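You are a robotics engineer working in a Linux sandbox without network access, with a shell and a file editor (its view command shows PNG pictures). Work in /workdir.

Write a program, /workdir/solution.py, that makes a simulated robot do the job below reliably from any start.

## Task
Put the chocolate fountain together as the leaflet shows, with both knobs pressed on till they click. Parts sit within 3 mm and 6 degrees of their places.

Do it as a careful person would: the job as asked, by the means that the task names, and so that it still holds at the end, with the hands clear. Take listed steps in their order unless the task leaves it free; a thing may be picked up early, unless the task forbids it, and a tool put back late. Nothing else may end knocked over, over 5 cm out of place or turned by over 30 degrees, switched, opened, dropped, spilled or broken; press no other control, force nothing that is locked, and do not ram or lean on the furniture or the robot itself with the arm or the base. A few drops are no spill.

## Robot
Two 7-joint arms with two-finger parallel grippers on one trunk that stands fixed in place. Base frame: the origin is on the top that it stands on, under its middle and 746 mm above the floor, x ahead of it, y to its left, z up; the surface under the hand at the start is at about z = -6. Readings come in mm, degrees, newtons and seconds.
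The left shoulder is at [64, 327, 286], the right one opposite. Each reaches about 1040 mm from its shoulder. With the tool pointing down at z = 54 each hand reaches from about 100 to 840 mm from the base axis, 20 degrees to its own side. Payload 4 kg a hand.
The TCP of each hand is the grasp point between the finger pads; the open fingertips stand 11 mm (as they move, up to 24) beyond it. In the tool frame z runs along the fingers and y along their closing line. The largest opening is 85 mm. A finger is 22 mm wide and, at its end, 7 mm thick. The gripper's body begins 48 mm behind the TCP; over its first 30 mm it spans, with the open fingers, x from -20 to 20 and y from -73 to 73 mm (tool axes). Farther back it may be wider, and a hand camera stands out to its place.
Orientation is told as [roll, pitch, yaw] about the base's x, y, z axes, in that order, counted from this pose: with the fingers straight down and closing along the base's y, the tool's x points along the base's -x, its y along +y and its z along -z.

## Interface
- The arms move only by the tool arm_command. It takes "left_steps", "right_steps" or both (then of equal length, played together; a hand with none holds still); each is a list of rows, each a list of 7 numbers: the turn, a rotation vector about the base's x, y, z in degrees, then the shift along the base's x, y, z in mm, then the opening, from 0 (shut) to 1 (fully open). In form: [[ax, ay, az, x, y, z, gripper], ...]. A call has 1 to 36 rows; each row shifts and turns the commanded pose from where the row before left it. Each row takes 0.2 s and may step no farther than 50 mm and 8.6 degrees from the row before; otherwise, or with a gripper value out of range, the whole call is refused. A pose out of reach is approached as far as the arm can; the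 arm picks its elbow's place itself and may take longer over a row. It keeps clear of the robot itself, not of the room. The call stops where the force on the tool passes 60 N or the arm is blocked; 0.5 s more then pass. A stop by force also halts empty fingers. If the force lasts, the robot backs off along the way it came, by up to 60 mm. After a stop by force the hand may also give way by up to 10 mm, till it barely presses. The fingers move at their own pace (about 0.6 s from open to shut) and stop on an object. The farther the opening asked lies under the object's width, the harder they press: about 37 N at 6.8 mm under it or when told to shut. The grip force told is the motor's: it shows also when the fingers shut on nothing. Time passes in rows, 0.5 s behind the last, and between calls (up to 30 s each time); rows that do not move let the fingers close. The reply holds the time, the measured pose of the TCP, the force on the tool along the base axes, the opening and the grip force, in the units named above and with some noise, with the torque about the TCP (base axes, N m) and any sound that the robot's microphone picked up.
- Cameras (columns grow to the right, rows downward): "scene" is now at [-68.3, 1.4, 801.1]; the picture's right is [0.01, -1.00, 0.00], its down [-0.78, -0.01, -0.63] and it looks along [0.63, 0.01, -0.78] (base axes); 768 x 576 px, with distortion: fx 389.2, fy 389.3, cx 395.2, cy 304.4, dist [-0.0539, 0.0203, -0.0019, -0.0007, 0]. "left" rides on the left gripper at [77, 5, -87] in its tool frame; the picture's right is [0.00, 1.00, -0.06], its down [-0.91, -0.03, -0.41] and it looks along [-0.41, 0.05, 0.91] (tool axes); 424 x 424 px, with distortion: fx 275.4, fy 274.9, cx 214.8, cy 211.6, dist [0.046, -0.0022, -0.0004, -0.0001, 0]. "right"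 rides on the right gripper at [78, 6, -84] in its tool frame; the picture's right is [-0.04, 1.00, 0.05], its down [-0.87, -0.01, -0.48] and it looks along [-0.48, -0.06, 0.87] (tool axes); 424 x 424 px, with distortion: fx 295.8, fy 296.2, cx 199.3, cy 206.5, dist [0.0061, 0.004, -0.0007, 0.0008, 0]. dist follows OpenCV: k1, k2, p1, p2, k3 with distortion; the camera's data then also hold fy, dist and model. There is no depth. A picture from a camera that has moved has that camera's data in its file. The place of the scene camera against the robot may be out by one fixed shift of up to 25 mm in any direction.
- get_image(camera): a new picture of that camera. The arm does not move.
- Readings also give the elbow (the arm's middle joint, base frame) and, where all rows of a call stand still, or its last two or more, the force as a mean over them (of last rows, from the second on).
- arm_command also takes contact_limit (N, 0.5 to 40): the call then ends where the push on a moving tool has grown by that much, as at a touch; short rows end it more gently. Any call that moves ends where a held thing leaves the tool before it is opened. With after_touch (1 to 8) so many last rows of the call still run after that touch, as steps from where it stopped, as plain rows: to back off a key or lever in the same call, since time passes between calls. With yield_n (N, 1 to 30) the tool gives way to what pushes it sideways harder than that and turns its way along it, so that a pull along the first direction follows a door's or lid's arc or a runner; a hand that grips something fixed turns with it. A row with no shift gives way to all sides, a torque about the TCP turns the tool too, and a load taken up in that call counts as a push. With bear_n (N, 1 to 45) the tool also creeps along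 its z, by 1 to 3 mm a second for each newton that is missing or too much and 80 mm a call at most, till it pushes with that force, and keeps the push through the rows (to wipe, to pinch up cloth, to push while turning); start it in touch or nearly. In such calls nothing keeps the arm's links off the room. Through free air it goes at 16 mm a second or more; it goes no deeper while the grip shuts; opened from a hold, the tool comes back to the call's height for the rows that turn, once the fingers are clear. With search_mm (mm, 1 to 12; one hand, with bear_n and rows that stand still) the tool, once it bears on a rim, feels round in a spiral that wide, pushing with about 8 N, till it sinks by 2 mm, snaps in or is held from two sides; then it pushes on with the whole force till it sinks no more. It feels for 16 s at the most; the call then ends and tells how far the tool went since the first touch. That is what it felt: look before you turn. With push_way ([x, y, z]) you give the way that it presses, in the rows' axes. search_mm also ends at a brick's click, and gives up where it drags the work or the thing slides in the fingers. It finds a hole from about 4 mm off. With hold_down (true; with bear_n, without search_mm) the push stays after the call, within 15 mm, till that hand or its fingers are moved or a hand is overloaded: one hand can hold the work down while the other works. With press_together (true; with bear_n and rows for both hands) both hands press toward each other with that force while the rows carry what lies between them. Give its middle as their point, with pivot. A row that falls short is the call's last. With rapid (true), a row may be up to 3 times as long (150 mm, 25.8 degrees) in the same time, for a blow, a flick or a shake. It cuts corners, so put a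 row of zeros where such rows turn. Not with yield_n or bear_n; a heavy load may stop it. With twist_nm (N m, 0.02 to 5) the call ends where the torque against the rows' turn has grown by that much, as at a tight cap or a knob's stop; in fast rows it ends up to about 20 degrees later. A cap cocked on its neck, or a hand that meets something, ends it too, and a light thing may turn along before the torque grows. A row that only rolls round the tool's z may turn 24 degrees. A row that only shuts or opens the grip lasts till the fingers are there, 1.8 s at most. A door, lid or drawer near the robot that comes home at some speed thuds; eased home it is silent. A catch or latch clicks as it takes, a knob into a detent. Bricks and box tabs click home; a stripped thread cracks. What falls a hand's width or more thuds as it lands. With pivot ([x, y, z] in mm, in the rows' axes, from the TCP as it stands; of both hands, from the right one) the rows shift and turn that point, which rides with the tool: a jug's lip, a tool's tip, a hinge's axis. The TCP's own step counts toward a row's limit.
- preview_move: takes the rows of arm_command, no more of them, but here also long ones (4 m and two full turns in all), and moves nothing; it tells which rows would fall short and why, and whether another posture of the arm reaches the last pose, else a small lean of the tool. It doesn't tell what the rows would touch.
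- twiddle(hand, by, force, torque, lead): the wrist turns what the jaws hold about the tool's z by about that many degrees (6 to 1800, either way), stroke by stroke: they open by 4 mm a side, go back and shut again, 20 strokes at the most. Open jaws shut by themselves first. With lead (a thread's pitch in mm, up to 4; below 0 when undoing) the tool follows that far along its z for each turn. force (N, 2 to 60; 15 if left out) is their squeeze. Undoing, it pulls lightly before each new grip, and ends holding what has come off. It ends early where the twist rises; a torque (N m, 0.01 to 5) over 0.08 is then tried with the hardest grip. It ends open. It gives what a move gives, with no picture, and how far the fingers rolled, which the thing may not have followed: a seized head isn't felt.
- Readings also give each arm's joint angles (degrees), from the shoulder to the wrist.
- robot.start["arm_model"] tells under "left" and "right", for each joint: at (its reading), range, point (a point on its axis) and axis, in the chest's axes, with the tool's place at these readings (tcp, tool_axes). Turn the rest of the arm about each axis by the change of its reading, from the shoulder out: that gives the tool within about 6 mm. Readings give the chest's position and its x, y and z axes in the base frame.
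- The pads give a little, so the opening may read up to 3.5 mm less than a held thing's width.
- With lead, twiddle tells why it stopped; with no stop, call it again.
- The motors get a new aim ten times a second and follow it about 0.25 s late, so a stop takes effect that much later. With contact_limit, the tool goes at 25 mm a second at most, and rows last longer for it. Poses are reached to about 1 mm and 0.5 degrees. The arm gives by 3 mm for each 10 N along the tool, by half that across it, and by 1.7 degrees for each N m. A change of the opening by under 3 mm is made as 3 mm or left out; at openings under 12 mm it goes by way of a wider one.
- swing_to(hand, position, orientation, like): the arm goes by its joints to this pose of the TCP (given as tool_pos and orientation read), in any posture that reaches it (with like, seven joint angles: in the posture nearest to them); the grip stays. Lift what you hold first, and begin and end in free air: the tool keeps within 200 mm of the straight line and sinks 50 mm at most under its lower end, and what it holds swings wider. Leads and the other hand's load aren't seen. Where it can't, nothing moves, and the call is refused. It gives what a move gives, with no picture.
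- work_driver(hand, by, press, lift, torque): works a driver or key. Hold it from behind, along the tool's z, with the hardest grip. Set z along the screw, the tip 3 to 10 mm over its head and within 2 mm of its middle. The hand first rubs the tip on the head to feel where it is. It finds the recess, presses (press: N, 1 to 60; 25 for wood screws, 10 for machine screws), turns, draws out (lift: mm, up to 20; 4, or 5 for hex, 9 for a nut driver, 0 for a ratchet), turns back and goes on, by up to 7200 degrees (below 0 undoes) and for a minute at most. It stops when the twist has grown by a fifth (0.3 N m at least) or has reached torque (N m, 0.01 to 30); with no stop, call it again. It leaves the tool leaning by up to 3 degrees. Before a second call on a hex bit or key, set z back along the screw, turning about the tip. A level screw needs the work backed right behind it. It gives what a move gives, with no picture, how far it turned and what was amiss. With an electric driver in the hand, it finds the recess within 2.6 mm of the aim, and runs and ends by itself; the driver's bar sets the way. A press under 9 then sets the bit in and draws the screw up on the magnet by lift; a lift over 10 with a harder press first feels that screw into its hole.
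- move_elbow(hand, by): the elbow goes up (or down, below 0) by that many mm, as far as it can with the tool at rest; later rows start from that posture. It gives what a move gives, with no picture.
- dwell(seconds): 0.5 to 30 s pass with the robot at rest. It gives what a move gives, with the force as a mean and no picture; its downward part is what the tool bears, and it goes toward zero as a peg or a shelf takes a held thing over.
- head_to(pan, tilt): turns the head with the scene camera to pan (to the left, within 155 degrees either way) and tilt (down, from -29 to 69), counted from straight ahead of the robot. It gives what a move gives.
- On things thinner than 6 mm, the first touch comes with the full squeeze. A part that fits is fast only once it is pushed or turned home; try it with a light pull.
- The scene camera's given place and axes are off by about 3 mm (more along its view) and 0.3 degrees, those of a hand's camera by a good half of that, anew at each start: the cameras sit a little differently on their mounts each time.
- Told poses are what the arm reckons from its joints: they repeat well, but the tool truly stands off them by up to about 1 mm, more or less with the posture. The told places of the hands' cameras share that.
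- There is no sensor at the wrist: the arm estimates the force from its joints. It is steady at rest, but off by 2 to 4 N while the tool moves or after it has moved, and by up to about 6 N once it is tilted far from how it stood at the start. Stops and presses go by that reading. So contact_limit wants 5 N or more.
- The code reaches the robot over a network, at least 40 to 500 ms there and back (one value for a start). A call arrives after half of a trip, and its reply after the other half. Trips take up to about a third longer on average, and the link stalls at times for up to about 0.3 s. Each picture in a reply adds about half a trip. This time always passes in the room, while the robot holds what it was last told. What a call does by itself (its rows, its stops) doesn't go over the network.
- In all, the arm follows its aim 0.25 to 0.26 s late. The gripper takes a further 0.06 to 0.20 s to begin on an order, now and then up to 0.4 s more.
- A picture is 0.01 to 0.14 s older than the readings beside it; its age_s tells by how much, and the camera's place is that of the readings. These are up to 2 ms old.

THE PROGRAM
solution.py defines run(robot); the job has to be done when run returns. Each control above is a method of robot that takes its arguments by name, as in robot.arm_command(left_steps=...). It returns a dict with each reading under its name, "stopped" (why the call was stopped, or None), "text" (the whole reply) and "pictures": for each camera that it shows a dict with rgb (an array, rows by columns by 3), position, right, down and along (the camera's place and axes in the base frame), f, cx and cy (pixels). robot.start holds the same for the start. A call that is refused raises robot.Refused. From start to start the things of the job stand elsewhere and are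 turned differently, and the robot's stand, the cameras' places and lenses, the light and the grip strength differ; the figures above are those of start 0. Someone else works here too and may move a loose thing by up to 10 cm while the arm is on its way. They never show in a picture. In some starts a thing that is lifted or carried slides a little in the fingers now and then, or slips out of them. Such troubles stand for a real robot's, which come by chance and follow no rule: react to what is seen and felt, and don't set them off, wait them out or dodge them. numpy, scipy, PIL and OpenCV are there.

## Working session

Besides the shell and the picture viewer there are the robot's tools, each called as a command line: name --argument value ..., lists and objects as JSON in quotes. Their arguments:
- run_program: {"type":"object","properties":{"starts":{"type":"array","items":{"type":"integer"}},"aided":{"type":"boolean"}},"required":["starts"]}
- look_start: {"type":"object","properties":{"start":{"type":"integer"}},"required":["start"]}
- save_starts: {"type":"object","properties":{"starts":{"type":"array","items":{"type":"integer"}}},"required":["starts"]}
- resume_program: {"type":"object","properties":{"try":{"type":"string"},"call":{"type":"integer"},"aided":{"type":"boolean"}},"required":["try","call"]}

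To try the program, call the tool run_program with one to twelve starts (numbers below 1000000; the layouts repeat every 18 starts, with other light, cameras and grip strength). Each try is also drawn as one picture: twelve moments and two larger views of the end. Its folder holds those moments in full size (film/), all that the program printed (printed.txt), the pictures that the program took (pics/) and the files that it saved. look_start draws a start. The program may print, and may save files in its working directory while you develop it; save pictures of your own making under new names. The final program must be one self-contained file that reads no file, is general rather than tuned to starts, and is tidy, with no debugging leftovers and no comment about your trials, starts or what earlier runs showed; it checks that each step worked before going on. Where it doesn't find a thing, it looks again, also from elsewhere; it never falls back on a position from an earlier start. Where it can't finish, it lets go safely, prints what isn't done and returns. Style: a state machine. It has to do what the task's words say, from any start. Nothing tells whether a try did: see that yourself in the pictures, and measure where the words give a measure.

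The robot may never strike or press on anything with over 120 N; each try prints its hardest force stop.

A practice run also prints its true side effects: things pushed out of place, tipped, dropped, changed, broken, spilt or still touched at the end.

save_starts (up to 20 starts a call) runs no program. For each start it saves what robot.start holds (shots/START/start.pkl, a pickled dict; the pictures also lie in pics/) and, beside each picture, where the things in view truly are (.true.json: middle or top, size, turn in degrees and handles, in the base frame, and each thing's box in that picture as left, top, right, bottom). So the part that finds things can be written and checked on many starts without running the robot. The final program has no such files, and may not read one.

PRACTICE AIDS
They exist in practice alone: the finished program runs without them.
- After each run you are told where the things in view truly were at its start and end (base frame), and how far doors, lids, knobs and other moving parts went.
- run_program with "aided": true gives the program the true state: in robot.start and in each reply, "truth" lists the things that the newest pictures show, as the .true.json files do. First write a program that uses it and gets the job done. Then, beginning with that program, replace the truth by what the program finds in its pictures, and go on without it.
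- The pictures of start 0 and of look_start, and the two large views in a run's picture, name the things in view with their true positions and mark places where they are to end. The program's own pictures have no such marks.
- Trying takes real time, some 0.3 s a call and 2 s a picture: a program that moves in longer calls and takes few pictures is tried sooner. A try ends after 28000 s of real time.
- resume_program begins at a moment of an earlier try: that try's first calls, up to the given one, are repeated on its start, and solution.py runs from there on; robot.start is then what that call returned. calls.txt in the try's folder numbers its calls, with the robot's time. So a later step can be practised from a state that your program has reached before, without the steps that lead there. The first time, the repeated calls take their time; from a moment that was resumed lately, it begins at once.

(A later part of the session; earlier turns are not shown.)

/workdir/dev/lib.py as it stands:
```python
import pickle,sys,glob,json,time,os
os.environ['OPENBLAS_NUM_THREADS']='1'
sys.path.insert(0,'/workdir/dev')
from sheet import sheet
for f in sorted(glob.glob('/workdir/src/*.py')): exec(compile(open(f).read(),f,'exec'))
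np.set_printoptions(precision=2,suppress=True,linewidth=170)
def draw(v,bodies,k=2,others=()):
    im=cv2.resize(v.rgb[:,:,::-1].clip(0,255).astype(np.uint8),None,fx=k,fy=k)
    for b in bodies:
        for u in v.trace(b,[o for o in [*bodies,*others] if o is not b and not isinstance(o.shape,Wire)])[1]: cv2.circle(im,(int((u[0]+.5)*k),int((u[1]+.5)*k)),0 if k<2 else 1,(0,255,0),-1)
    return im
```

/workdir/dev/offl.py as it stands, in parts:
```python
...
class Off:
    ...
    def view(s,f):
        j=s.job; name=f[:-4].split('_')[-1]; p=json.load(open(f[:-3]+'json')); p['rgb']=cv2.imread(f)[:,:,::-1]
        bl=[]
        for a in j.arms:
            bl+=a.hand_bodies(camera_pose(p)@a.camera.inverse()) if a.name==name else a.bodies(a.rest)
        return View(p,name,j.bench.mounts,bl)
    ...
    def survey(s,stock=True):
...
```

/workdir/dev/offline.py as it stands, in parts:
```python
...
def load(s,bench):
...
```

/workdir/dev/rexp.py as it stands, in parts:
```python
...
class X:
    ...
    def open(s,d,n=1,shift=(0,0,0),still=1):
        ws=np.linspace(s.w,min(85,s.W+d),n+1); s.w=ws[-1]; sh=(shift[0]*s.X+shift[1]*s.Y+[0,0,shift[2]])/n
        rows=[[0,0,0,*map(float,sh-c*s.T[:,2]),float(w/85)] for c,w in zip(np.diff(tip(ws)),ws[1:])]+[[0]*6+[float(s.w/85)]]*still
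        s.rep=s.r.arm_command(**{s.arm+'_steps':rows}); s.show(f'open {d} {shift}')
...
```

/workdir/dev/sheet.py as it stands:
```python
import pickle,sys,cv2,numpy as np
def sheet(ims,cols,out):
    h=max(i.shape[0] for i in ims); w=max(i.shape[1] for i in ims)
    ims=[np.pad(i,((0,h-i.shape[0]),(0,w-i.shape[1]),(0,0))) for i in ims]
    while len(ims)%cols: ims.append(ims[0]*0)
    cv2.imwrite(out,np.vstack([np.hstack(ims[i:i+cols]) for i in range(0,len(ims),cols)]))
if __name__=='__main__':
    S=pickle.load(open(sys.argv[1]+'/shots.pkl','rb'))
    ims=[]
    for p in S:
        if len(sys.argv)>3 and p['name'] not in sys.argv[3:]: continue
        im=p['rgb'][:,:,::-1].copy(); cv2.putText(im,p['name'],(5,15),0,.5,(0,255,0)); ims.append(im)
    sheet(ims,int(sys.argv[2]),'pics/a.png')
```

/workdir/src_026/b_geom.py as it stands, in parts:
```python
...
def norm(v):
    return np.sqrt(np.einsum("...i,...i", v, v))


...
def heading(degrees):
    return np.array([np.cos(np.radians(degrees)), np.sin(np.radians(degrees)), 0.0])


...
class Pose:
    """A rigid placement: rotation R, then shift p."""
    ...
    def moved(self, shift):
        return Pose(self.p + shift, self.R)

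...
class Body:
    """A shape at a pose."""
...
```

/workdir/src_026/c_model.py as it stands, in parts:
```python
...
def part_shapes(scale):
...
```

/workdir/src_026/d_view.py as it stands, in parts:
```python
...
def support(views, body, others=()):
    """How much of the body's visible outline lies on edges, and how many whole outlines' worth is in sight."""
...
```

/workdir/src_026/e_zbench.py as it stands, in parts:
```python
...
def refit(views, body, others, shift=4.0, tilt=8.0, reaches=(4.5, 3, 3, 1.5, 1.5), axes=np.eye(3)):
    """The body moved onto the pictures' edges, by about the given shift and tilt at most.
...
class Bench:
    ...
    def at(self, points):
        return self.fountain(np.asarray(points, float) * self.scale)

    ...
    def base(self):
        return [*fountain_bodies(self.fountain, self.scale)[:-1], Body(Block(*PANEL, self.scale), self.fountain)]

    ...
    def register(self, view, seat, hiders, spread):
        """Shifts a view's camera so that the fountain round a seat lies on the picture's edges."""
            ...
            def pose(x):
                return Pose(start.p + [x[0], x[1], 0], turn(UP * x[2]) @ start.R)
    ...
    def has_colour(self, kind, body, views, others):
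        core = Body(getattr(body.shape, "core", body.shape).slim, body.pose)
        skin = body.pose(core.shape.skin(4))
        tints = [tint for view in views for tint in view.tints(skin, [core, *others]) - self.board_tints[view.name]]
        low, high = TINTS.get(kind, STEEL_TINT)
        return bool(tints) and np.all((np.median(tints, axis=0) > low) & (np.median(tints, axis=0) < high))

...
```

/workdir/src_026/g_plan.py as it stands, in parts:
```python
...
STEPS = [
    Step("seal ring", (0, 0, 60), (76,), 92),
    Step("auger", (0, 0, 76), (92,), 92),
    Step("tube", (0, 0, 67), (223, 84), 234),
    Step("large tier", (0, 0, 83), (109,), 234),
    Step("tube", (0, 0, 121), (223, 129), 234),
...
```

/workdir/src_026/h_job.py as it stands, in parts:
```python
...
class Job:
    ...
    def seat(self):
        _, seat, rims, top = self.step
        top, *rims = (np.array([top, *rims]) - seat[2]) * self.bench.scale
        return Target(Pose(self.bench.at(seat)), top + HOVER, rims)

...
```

View /workdir/runs/054_start155/film.png

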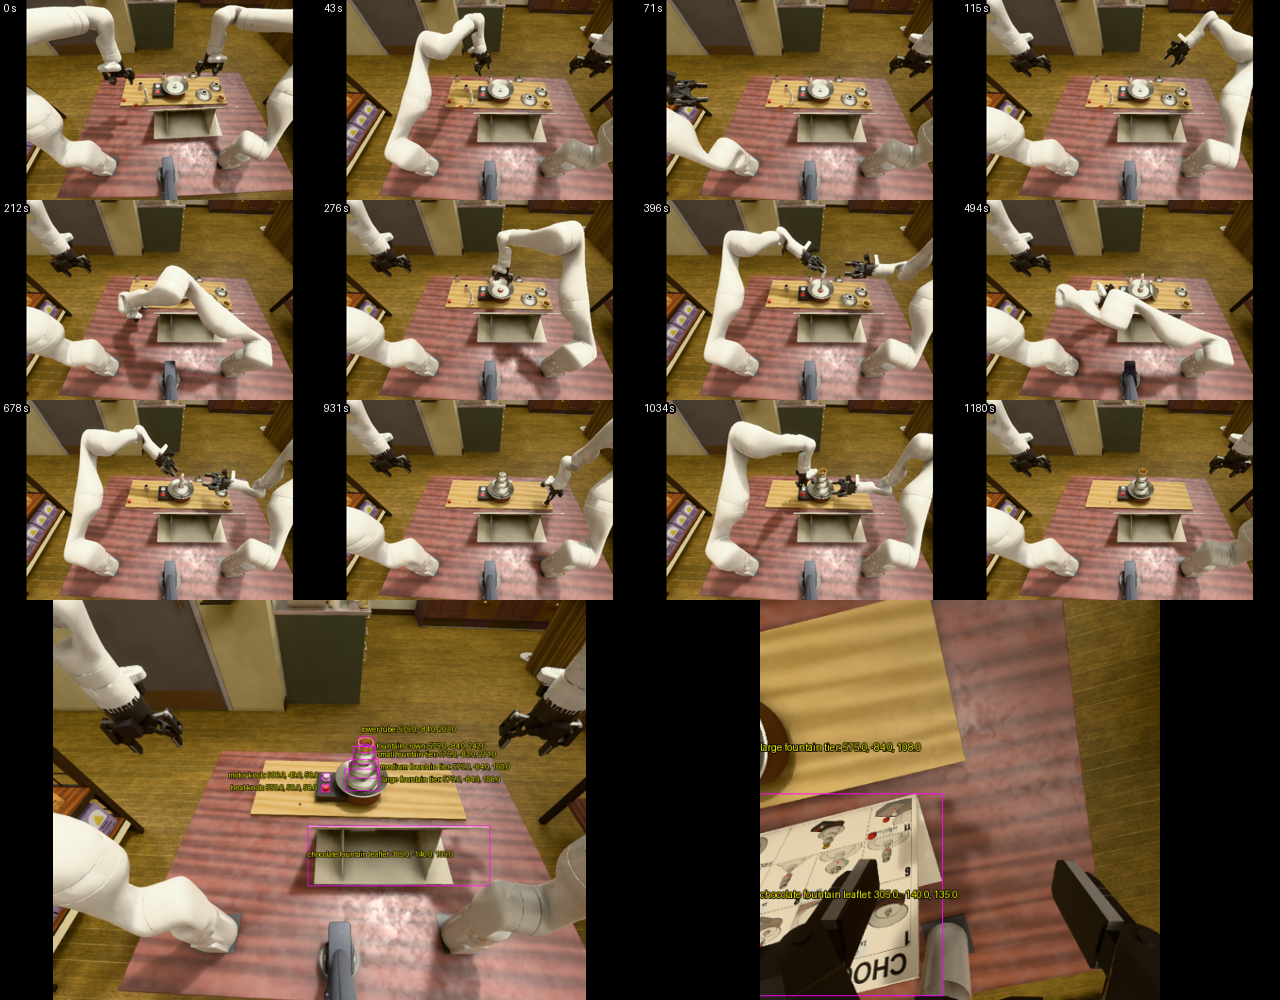

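```bash
cd /workdir && for x in 051_start146:210 051_start147:205 054_start155:231; do r=${x%:*}; n=${x#*:}; echo "== $r"; ls runs/$r/pics/*.png | xargs -n1 basename | awk -F_ -v n=$n '$1>n-45 && $1<n+10' | tr '\n' ' '; echo; done
cat > dev/ringpic3.py <<'PY'
exec(open('/workdir/dev/offl.py').read())
for run in sys.argv[1:]:
    o=Off(run); o.survey(False); b=o.job.bench; sh=part_shapes(b.scale); seat=Pose(b.at(STEPS[0].seat))
    num=lambda f:int(os.path.basename(f)[:3]); F=o.files[15:]
    pairs=[(a,c) for a,c in zip(F,F[1:]) if num(c)==num(a)+1 and 'scene' not in a+c]; out=[]
    tube=Body(sh['tube'],Pose(b.at(STEPS[2].seat))); aug=Body(sh['auger'],Pose(b.at(STEPS[1].seat))); tier=Body(sh['large tier'],Pose(b.at(STEPS[3].seat)))
    for a,c in pairs[7:]:
        V=[o.view(a),o.view(c)]; ring=Body(sh['seal ring'],seat)
        H=[tube,aug]+([tier] if support(V,refit(V,tier,b.base(),1,1),b.base())[0]>.33 else [])
        if support(V,ring,b.base()+H)[1]<.25: continue
        for v in V: b.register(v,seat.p,[ring,*H],(1.5,1.5,1))
        r=max((refit(V,Body(ring.shape,seat.moved(s)),b.base()+H,(2,2,.3),.3,(3,1.5,1.5)) for s in [np.zeros(3)]+[2*heading(x) for x in range(0,360,90)]),key=lambda r:support(V,r,b.base()+H)[0])
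        m,sight=support(V,r,b.base()+H)
        if m>.45 and b.has_colour('seal ring',r,V,b.base()+H): out.append('%d%s:%s=%.1f(%.1f)'%(num(a),'T'*(len(H)-2),(r.pose.p-seat.p)[:2].round(1),norm((r.pose.p-seat.p)[:2]),sight))
    print(run,' '.join(out),flush=True)
PY
(timeout 560 python3 dev/ringpic3.py 053_start100 053_start125 053_start141 053_start98 050_start100 > /tmp/a.txt &
timeout 560 python3 dev/ringpic3.py 051_start146 051_start147 051_start148 051_start149 051_start150 > /tmp/b.txt &
timeout 560 python3 dev/ringpic3.py 054_start151 054_start152 054_start153 054_start154 054_start155 054_start156 > /tmp/c.txt; wait); cat /tmp/a.txt /tmp/b.txt /tmp/c.txt
```

```text
== 051_start146
167_left.png 168_right.png 173_left.png 174_right.png 184_left.png 185_right.png 189_right.png 192_right.png 194_right.png 203_right.png 205_right.png 207_right.png 210_scene.png 212_right.png 215_right.png 217_right.png 
== 051_start147
170_left.png 171_right.png 174_right.png 178_right.png 180_right.png 190_right.png 196_right.png 203_right.png 205_scene.png 210_left.png 213_left.png 
== 054_start155
194_left.png 195_right.png 198_right.png 201_right.png 204_right.png 213_right.png 217_right.png 220_right.png 223_right.png 227_right.png 231_scene.png 234_right.png 237_right.png 239_right.png 
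053_start100 183:[-0.4 -0.7]=0.8(0.5) 187:[-0.4 -0.7]=0.8(0.5) 193:[-0.3 -0.1]=0.3(0.7) 204:[-3.  0.]=3.0(0.6) 225:[-2.8  0.7]=2.9(0.4)
053_start125 180:[-0.3  0.3]=0.4(0.6) 186:[-0.4  0.9]=0.9(0.8) 197:[-2.9 -0.8]=3.0(0.9) 218:[-1.8 -1.3]=2.2(0.5)
053_start141 171:[ 0.2 -0.2]=0.3(0.5) 178:[0.4 0.3]=0.5(0.8) 189:[2.6 0.2]=2.6(0.8)
053_start98 181:[0.1 0. ]=0.1(0.5) 188:[0.3 0.4]=0.5(0.8) 199:[-0.5  2.1]=2.2(0.9) 222:[-0.4  2.1]=2.1(0.5)
050_start100 266:[-0.5 -0.5]=0.7(0.4)
051_start146 167:[-0.7 -0.5]=0.8(0.6) 173:[-0.3 -0.5]=0.5(0.8) 184:[-0.4 -2. ]=2.0(0.9) 227:[-0.1 -2.4]=2.4(0.5)
051_start147 152:[-0.3 -0.7]=0.8(0.2) 159:[-0.  -0.3]=0.3(0.6) 170:[-0.3 -1. ]=1.0(0.7)
051_start148 157:[-0.4 -1.6]=1.6(0.4) 163:[-0.3 -1.1]=1.1(0.8) 174:[ 1.  -1.8]=2.0(0.9)
051_start149 166:[ 0.1 -1. ]=1.0(0.8) 172:[ 0.2 -0.9]=0.9(0.7) 183:[ 0.3 -0.8]=0.8(0.9) 203:[ 0.4 -2.1]=2.1(0.7)
051_start150 166:[ 0.5 -0.5]=0.7(0.5) 173:[ 0.6 -0.3]=0.7(0.8) 184:[ 0.7 -0.2]=0.7(0.9)
054_start151 161:[-0.2 -0.1]=0.2(0.6) 167:[-0.3 -0. ]=0.3(0.8) 178:[-0.8 -2.3]=2.5(0.9)
054_start152 165:[0.1 0.9]=0.9(0.5) 171:[0.3 1.2]=1.2(0.6) 182:[0.2 0.7]=0.7(0.9) 201:[0.3 0.6]=0.7(0.6)
054_start153 181:[-0.6 -0.8]=1.0(0.6) 188:[-0.2 -1. ]=1.0(0.8) 199:[-0.1 -0.7]=0.7(0.9)
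054_start154 159:[ 0.4 -0.2]=0.4(0.5) 166:[ 1. -0.]=1.0(0.7) 177:[ 0.8 -0.1]=0.8(0.9) 198:[ 0.7 -0.4]=0.8(0.6)
054_start155 176:[-0.2  1.1]=1.2(0.8) 183:[0.1 1. ]=1.0(0.8) 248:[0.7 1.7]=1.8(0.4)
054_start156 171:[-0.4  0.5]=0.6(0.8) 177:[-0.3  0.6]=0.7(0.7) 210:[-0.2  0.9]=0.9(0.7)
```

```bash
cd /workdir && cat dev/ppm.py | head -30; python3 dev/ppm.py /tmp/h.png 6 260 051_start146 189 194 203 207 210 212 051_start147 174 180 190 196 205 210 054_start155 198 204 213 220 231 234
```

```text
import sys,cv2,glob
sys.path.insert(0,'/workdir/dev')
from sheet import sheet
out,cols,size=sys.argv[1],int(sys.argv[2]),int(sys.argv[3])
ims=[]
for x in sys.argv[4:]:
    if 'start' in x: run=x; continue
    f=glob.glob(f'/workdir/runs/{run}/pics/{int(x):03d}_*.png')[0]
    im=cv2.resize(cv2.imread(f),(size,size),interpolation=cv2.INTER_AREA); cv2.putText(im,run.split('start')[1]+'/'+f.split('/')[-1][:-4],(5,15),0,.5,(0,255,0)); ims.append(im)
sheet(ims,cols,out)
```

View /tmp/h.png

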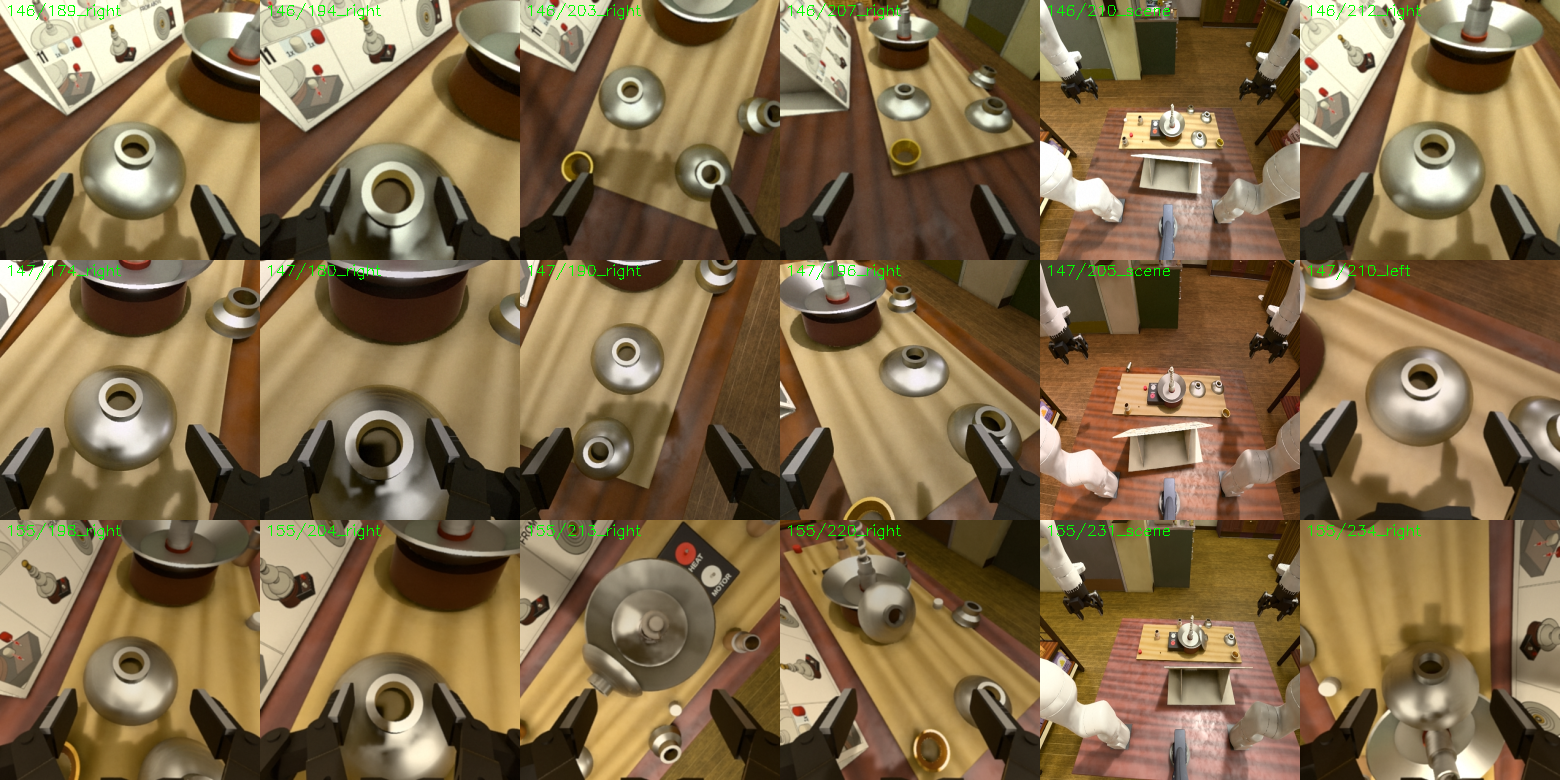

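```bash
cd /workdir && python3 - <<'PY'
import numpy as np, json, cv2
E={146:[(529,-25,107),(529,-25,161),(529,-25,210),(530,-24,214),(529,-25,247),(499,114,55),(558,114,55)],
147:[(510,-16,106),(509,-16,157),(510,-17,205),(510,-16,209),(510,-16,240),(485,118,55),(542,116,55)],
148:[(590,-24,110),(590,-24,164),(590,-24,214),(591,-24,218),(590,-24,250),(563,116,58),(623,115,58)],
149:[(569,24,99),(569,24,149),(569,24,195),(570,24,199),(569,24,229),(542,154,50),(597,153,50)],
150:[(542,-20,105),(542,-20,155),(542,-20,202),(542,-20,205),(542,-20,236),(511,110,56),(567,111,56)],
151:[(526,-3,110),(528,-2,163),(527,-3,212),(528,-2,216),(527,-2,248),(509,137,59),(567,132,59)],
152:[(534,23,111),(534,23,163),(535,22,211),(534,23,215),(534,23,246),(497,156,60),(554,160,60)],
153:[(524,4,112),(524,4,165),(524,4,214),(523,4,218),(523,4,250),(511,145,60),(570,138,60)],
154:[(531,-118,107),(532,-117,159),(531,-117,207),(531,-118,211),(531,-117,242),(510,18,57),(567,15,57)],
155:[(575,-84,108),(575,-84,160),(575,-84,207),(575,-83,211),(575,-84,242),(550,50,58),(606,49,58),(574,-81,72)],
156:[(589,-61,105),(590,-62,156),(590,-62,203),(590,-61,207),(590,-61,238),(574,73,55),(630,67,55)]}
W=np.array([(0,0,102),(0,0,156),(0,0,206),(0,0,210),(0,0,242.3),(-29.7,140,50),(29.7,140,50),(0,0,63.3)])
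ims=[]
for n,e in E.items():
    T=json.load(open(f'shots/{n}/pics/000_scene.true.json')); T=T if isinstance(T,list) else next(v for v in T.values() if isinstance(v,list))
    b=[t for t in T if t['name'].endswith('base')][0]; s=max(b['size'])/281.1; e=np.array(e,float); c=np.array(b['centre'])
    y=(e[5]+e[6])[:2]/2-c[:2]; y/=np.linalg.norm(y); assert abs(np.degrees(np.arctan2(y[1],y[0]))-b['yaw'])<1.1
    R=np.array([[y[1],y[0],0],[-y[0],y[1],0],[0,0,1]]); p=c-R@[0,37.3*s,46*s]
    print(n,round(s,3),np.linalg.norm(e-(p+s*W[:len(e)]@R.T),axis=1).round(1))
    f=cv2.imread(f"runs/{'051' if n<151 else '054'}_start{n}/film.png")[660:900,170:490]; f=cv2.resize(f,(400,300)); cv2.putText(f,str(n),(5,20),0,.7,(0,255,0),2); ims.append(f)
ims.append(ims[0]*0); cv2.imwrite('/tmp/e.png',np.vstack([np.hstack(ims[i:i+4]) for i in (0,4,8)]))
PY
cmp solution.py runs/054_start156/solution.py && cmp solution.py runs/051_start146/solution.py && echo "solution.py is the tested file"; head -22 solution.py; grep -nE "log\(|truth|open\(|pickle|sleep|print\(" solution.py | grep -v np.log; grep -n "#" solution.py | cut -c1-140
```

```text
146 0.993 [0.5 0.8 0.3 1.3 1.2 0.2 0.1]
147 0.953 [0.8 1.2 0.6 0.9 1.  0.9 0.9]
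148 0.996 [0.8 0.6 0.5 0.8 0.6 1.1 1.1]
149 0.925 [0.6 0.6 0.5 1.3 0.7 0.7 1.1]
150 0.928 [0.5 0.5 0.6 0.5 0.9 0.9 0.8]
151 0.978 [1.7 2.4 2.2 2.4 1.7 0.7 0.5]
152 0.964 [1.  1.  2.3 1.  1.  0.9 1. ]
153 0.985 [0.8 0.8 1.  0.9 0.8 1.  1.1]
154 0.961 [0.3 1.3 0.8 0.5 0.9 0.2 0.2]
155 0.95 [1.3 1.3 1.2 1.2 1.4 0.9 0.9 2.5]
156 0.943 [0.7 2.  1.9 1.7 1.9 0.8 0.9]
solution.py is the tested file
"""Puts the chocolate fountain together, step by step as its leaflet shows.

The job is a state machine (class Job). After overview and survey, each step of the leaflet runs

    choose -> reach -> grasp -> carry -> watch -> align <-> lower -> release -> verify -> advance

with centre before advance for the seal ring, and press for a knob.

A check that fails raises a Setback, which leads by recover back to choose, and to search and inspect for a part that
is lost. Too many setbacks in one step lead to let_go. The job ends with finish and report.

Lengths are in mm, angles in degrees and forces in N, all in the robot's base frame.
"""
import collections
import functools
import itertools
import re

import cv2
import numpy as np
from scipy.spatial import ConvexHull
from scipy.spatial.transform import Rotation
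2134:            print(f"Not done: {', '.join(step.kind for step in self.todo)} ({self.trouble}).")
2136:            print("The fountain is put together, and both knobs have clicked.")
24:# ------------------------------------------------------------------ geometry
283:# ------------------------------------------------------------------- shapes
284:# Shapes at full size; their common scale is measured in the survey. The fountain's frame has its
285:# origin under the bowl's middle, with y toward the knob panel.
357:# Bounds on a part's colour against the board's: logarithms of red over green, and of green over blue.
371:# The leaflet's stand, from the middle of its foot plate, with x the way it faces.
421:# -------------------------------------------------------------------- seeing
1077:# -------------------------------------------------------------------- moving
1379:# ------------------------------------------------------------------ planning
1381:# seat: where the part's foot ends, in the fountain's frame; rims: the heights of its foot at which it
1382:# starts to slide over something; top: the highest point under it.
1422:# low: how far down the part the pads come; width: the part's width there; tilts: of the tool against its axis;
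1423:# makeshifts: other tilts for cramped or far places, each with how far the pads' ends lie beyond the axis;
1424:# frames: gives the frames on the part in which all this counts.
1460:# Where a part is to be set down from a rise above it, past rims at some heights over that pose.
1602:# ------------------------------------------------------------------- the job
1635:    # --- helpers
1794:    # --- states
```

View /tmp/e.png

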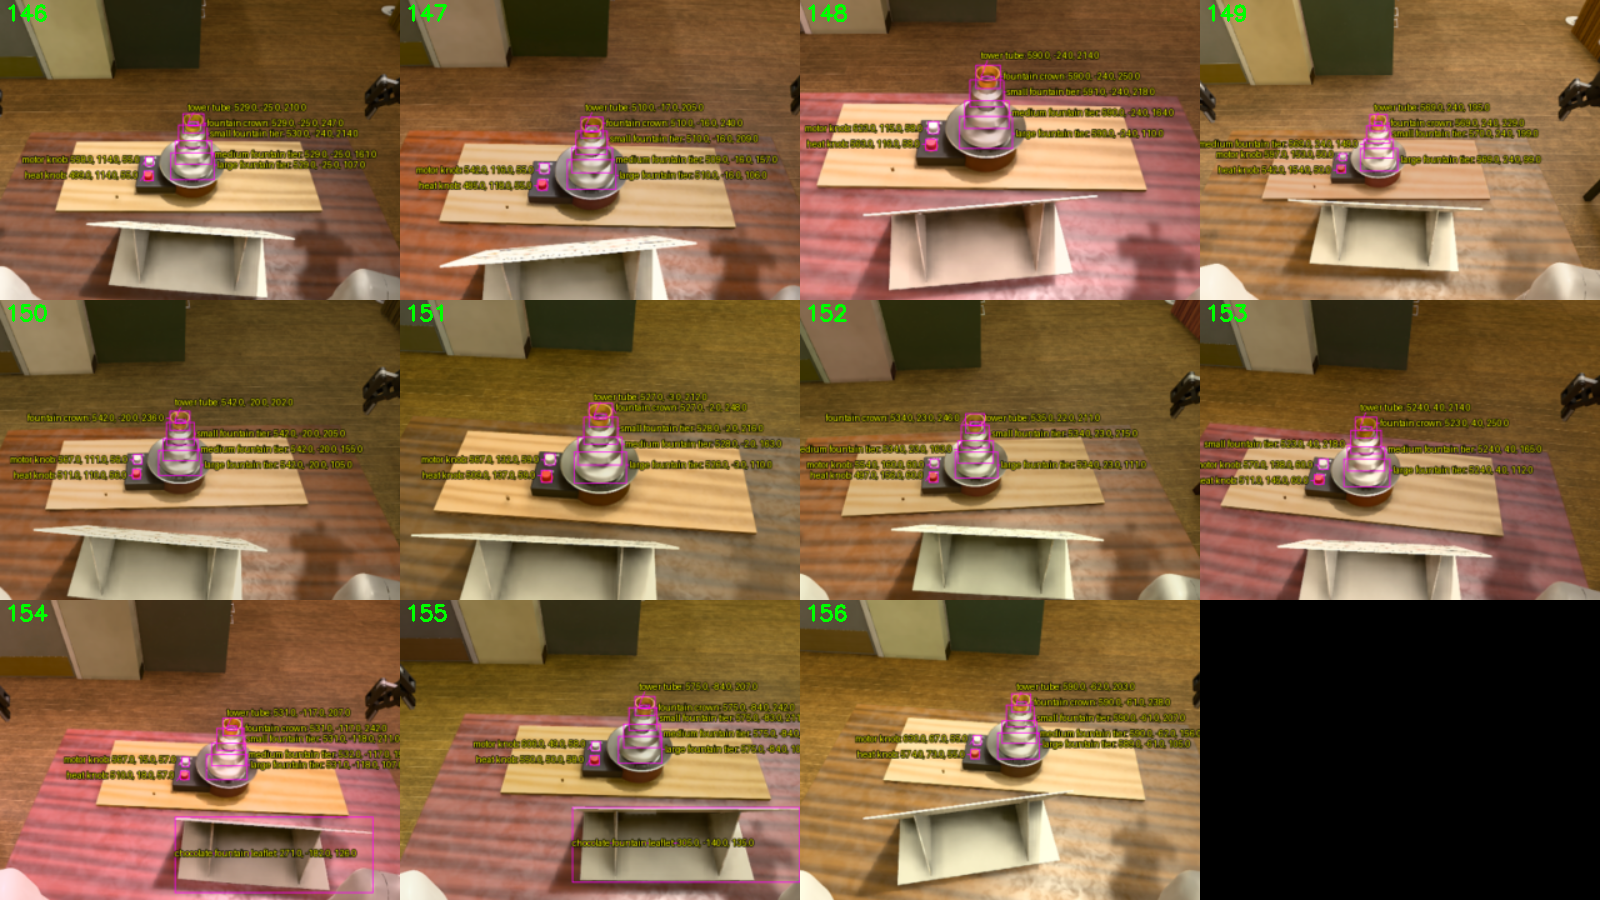

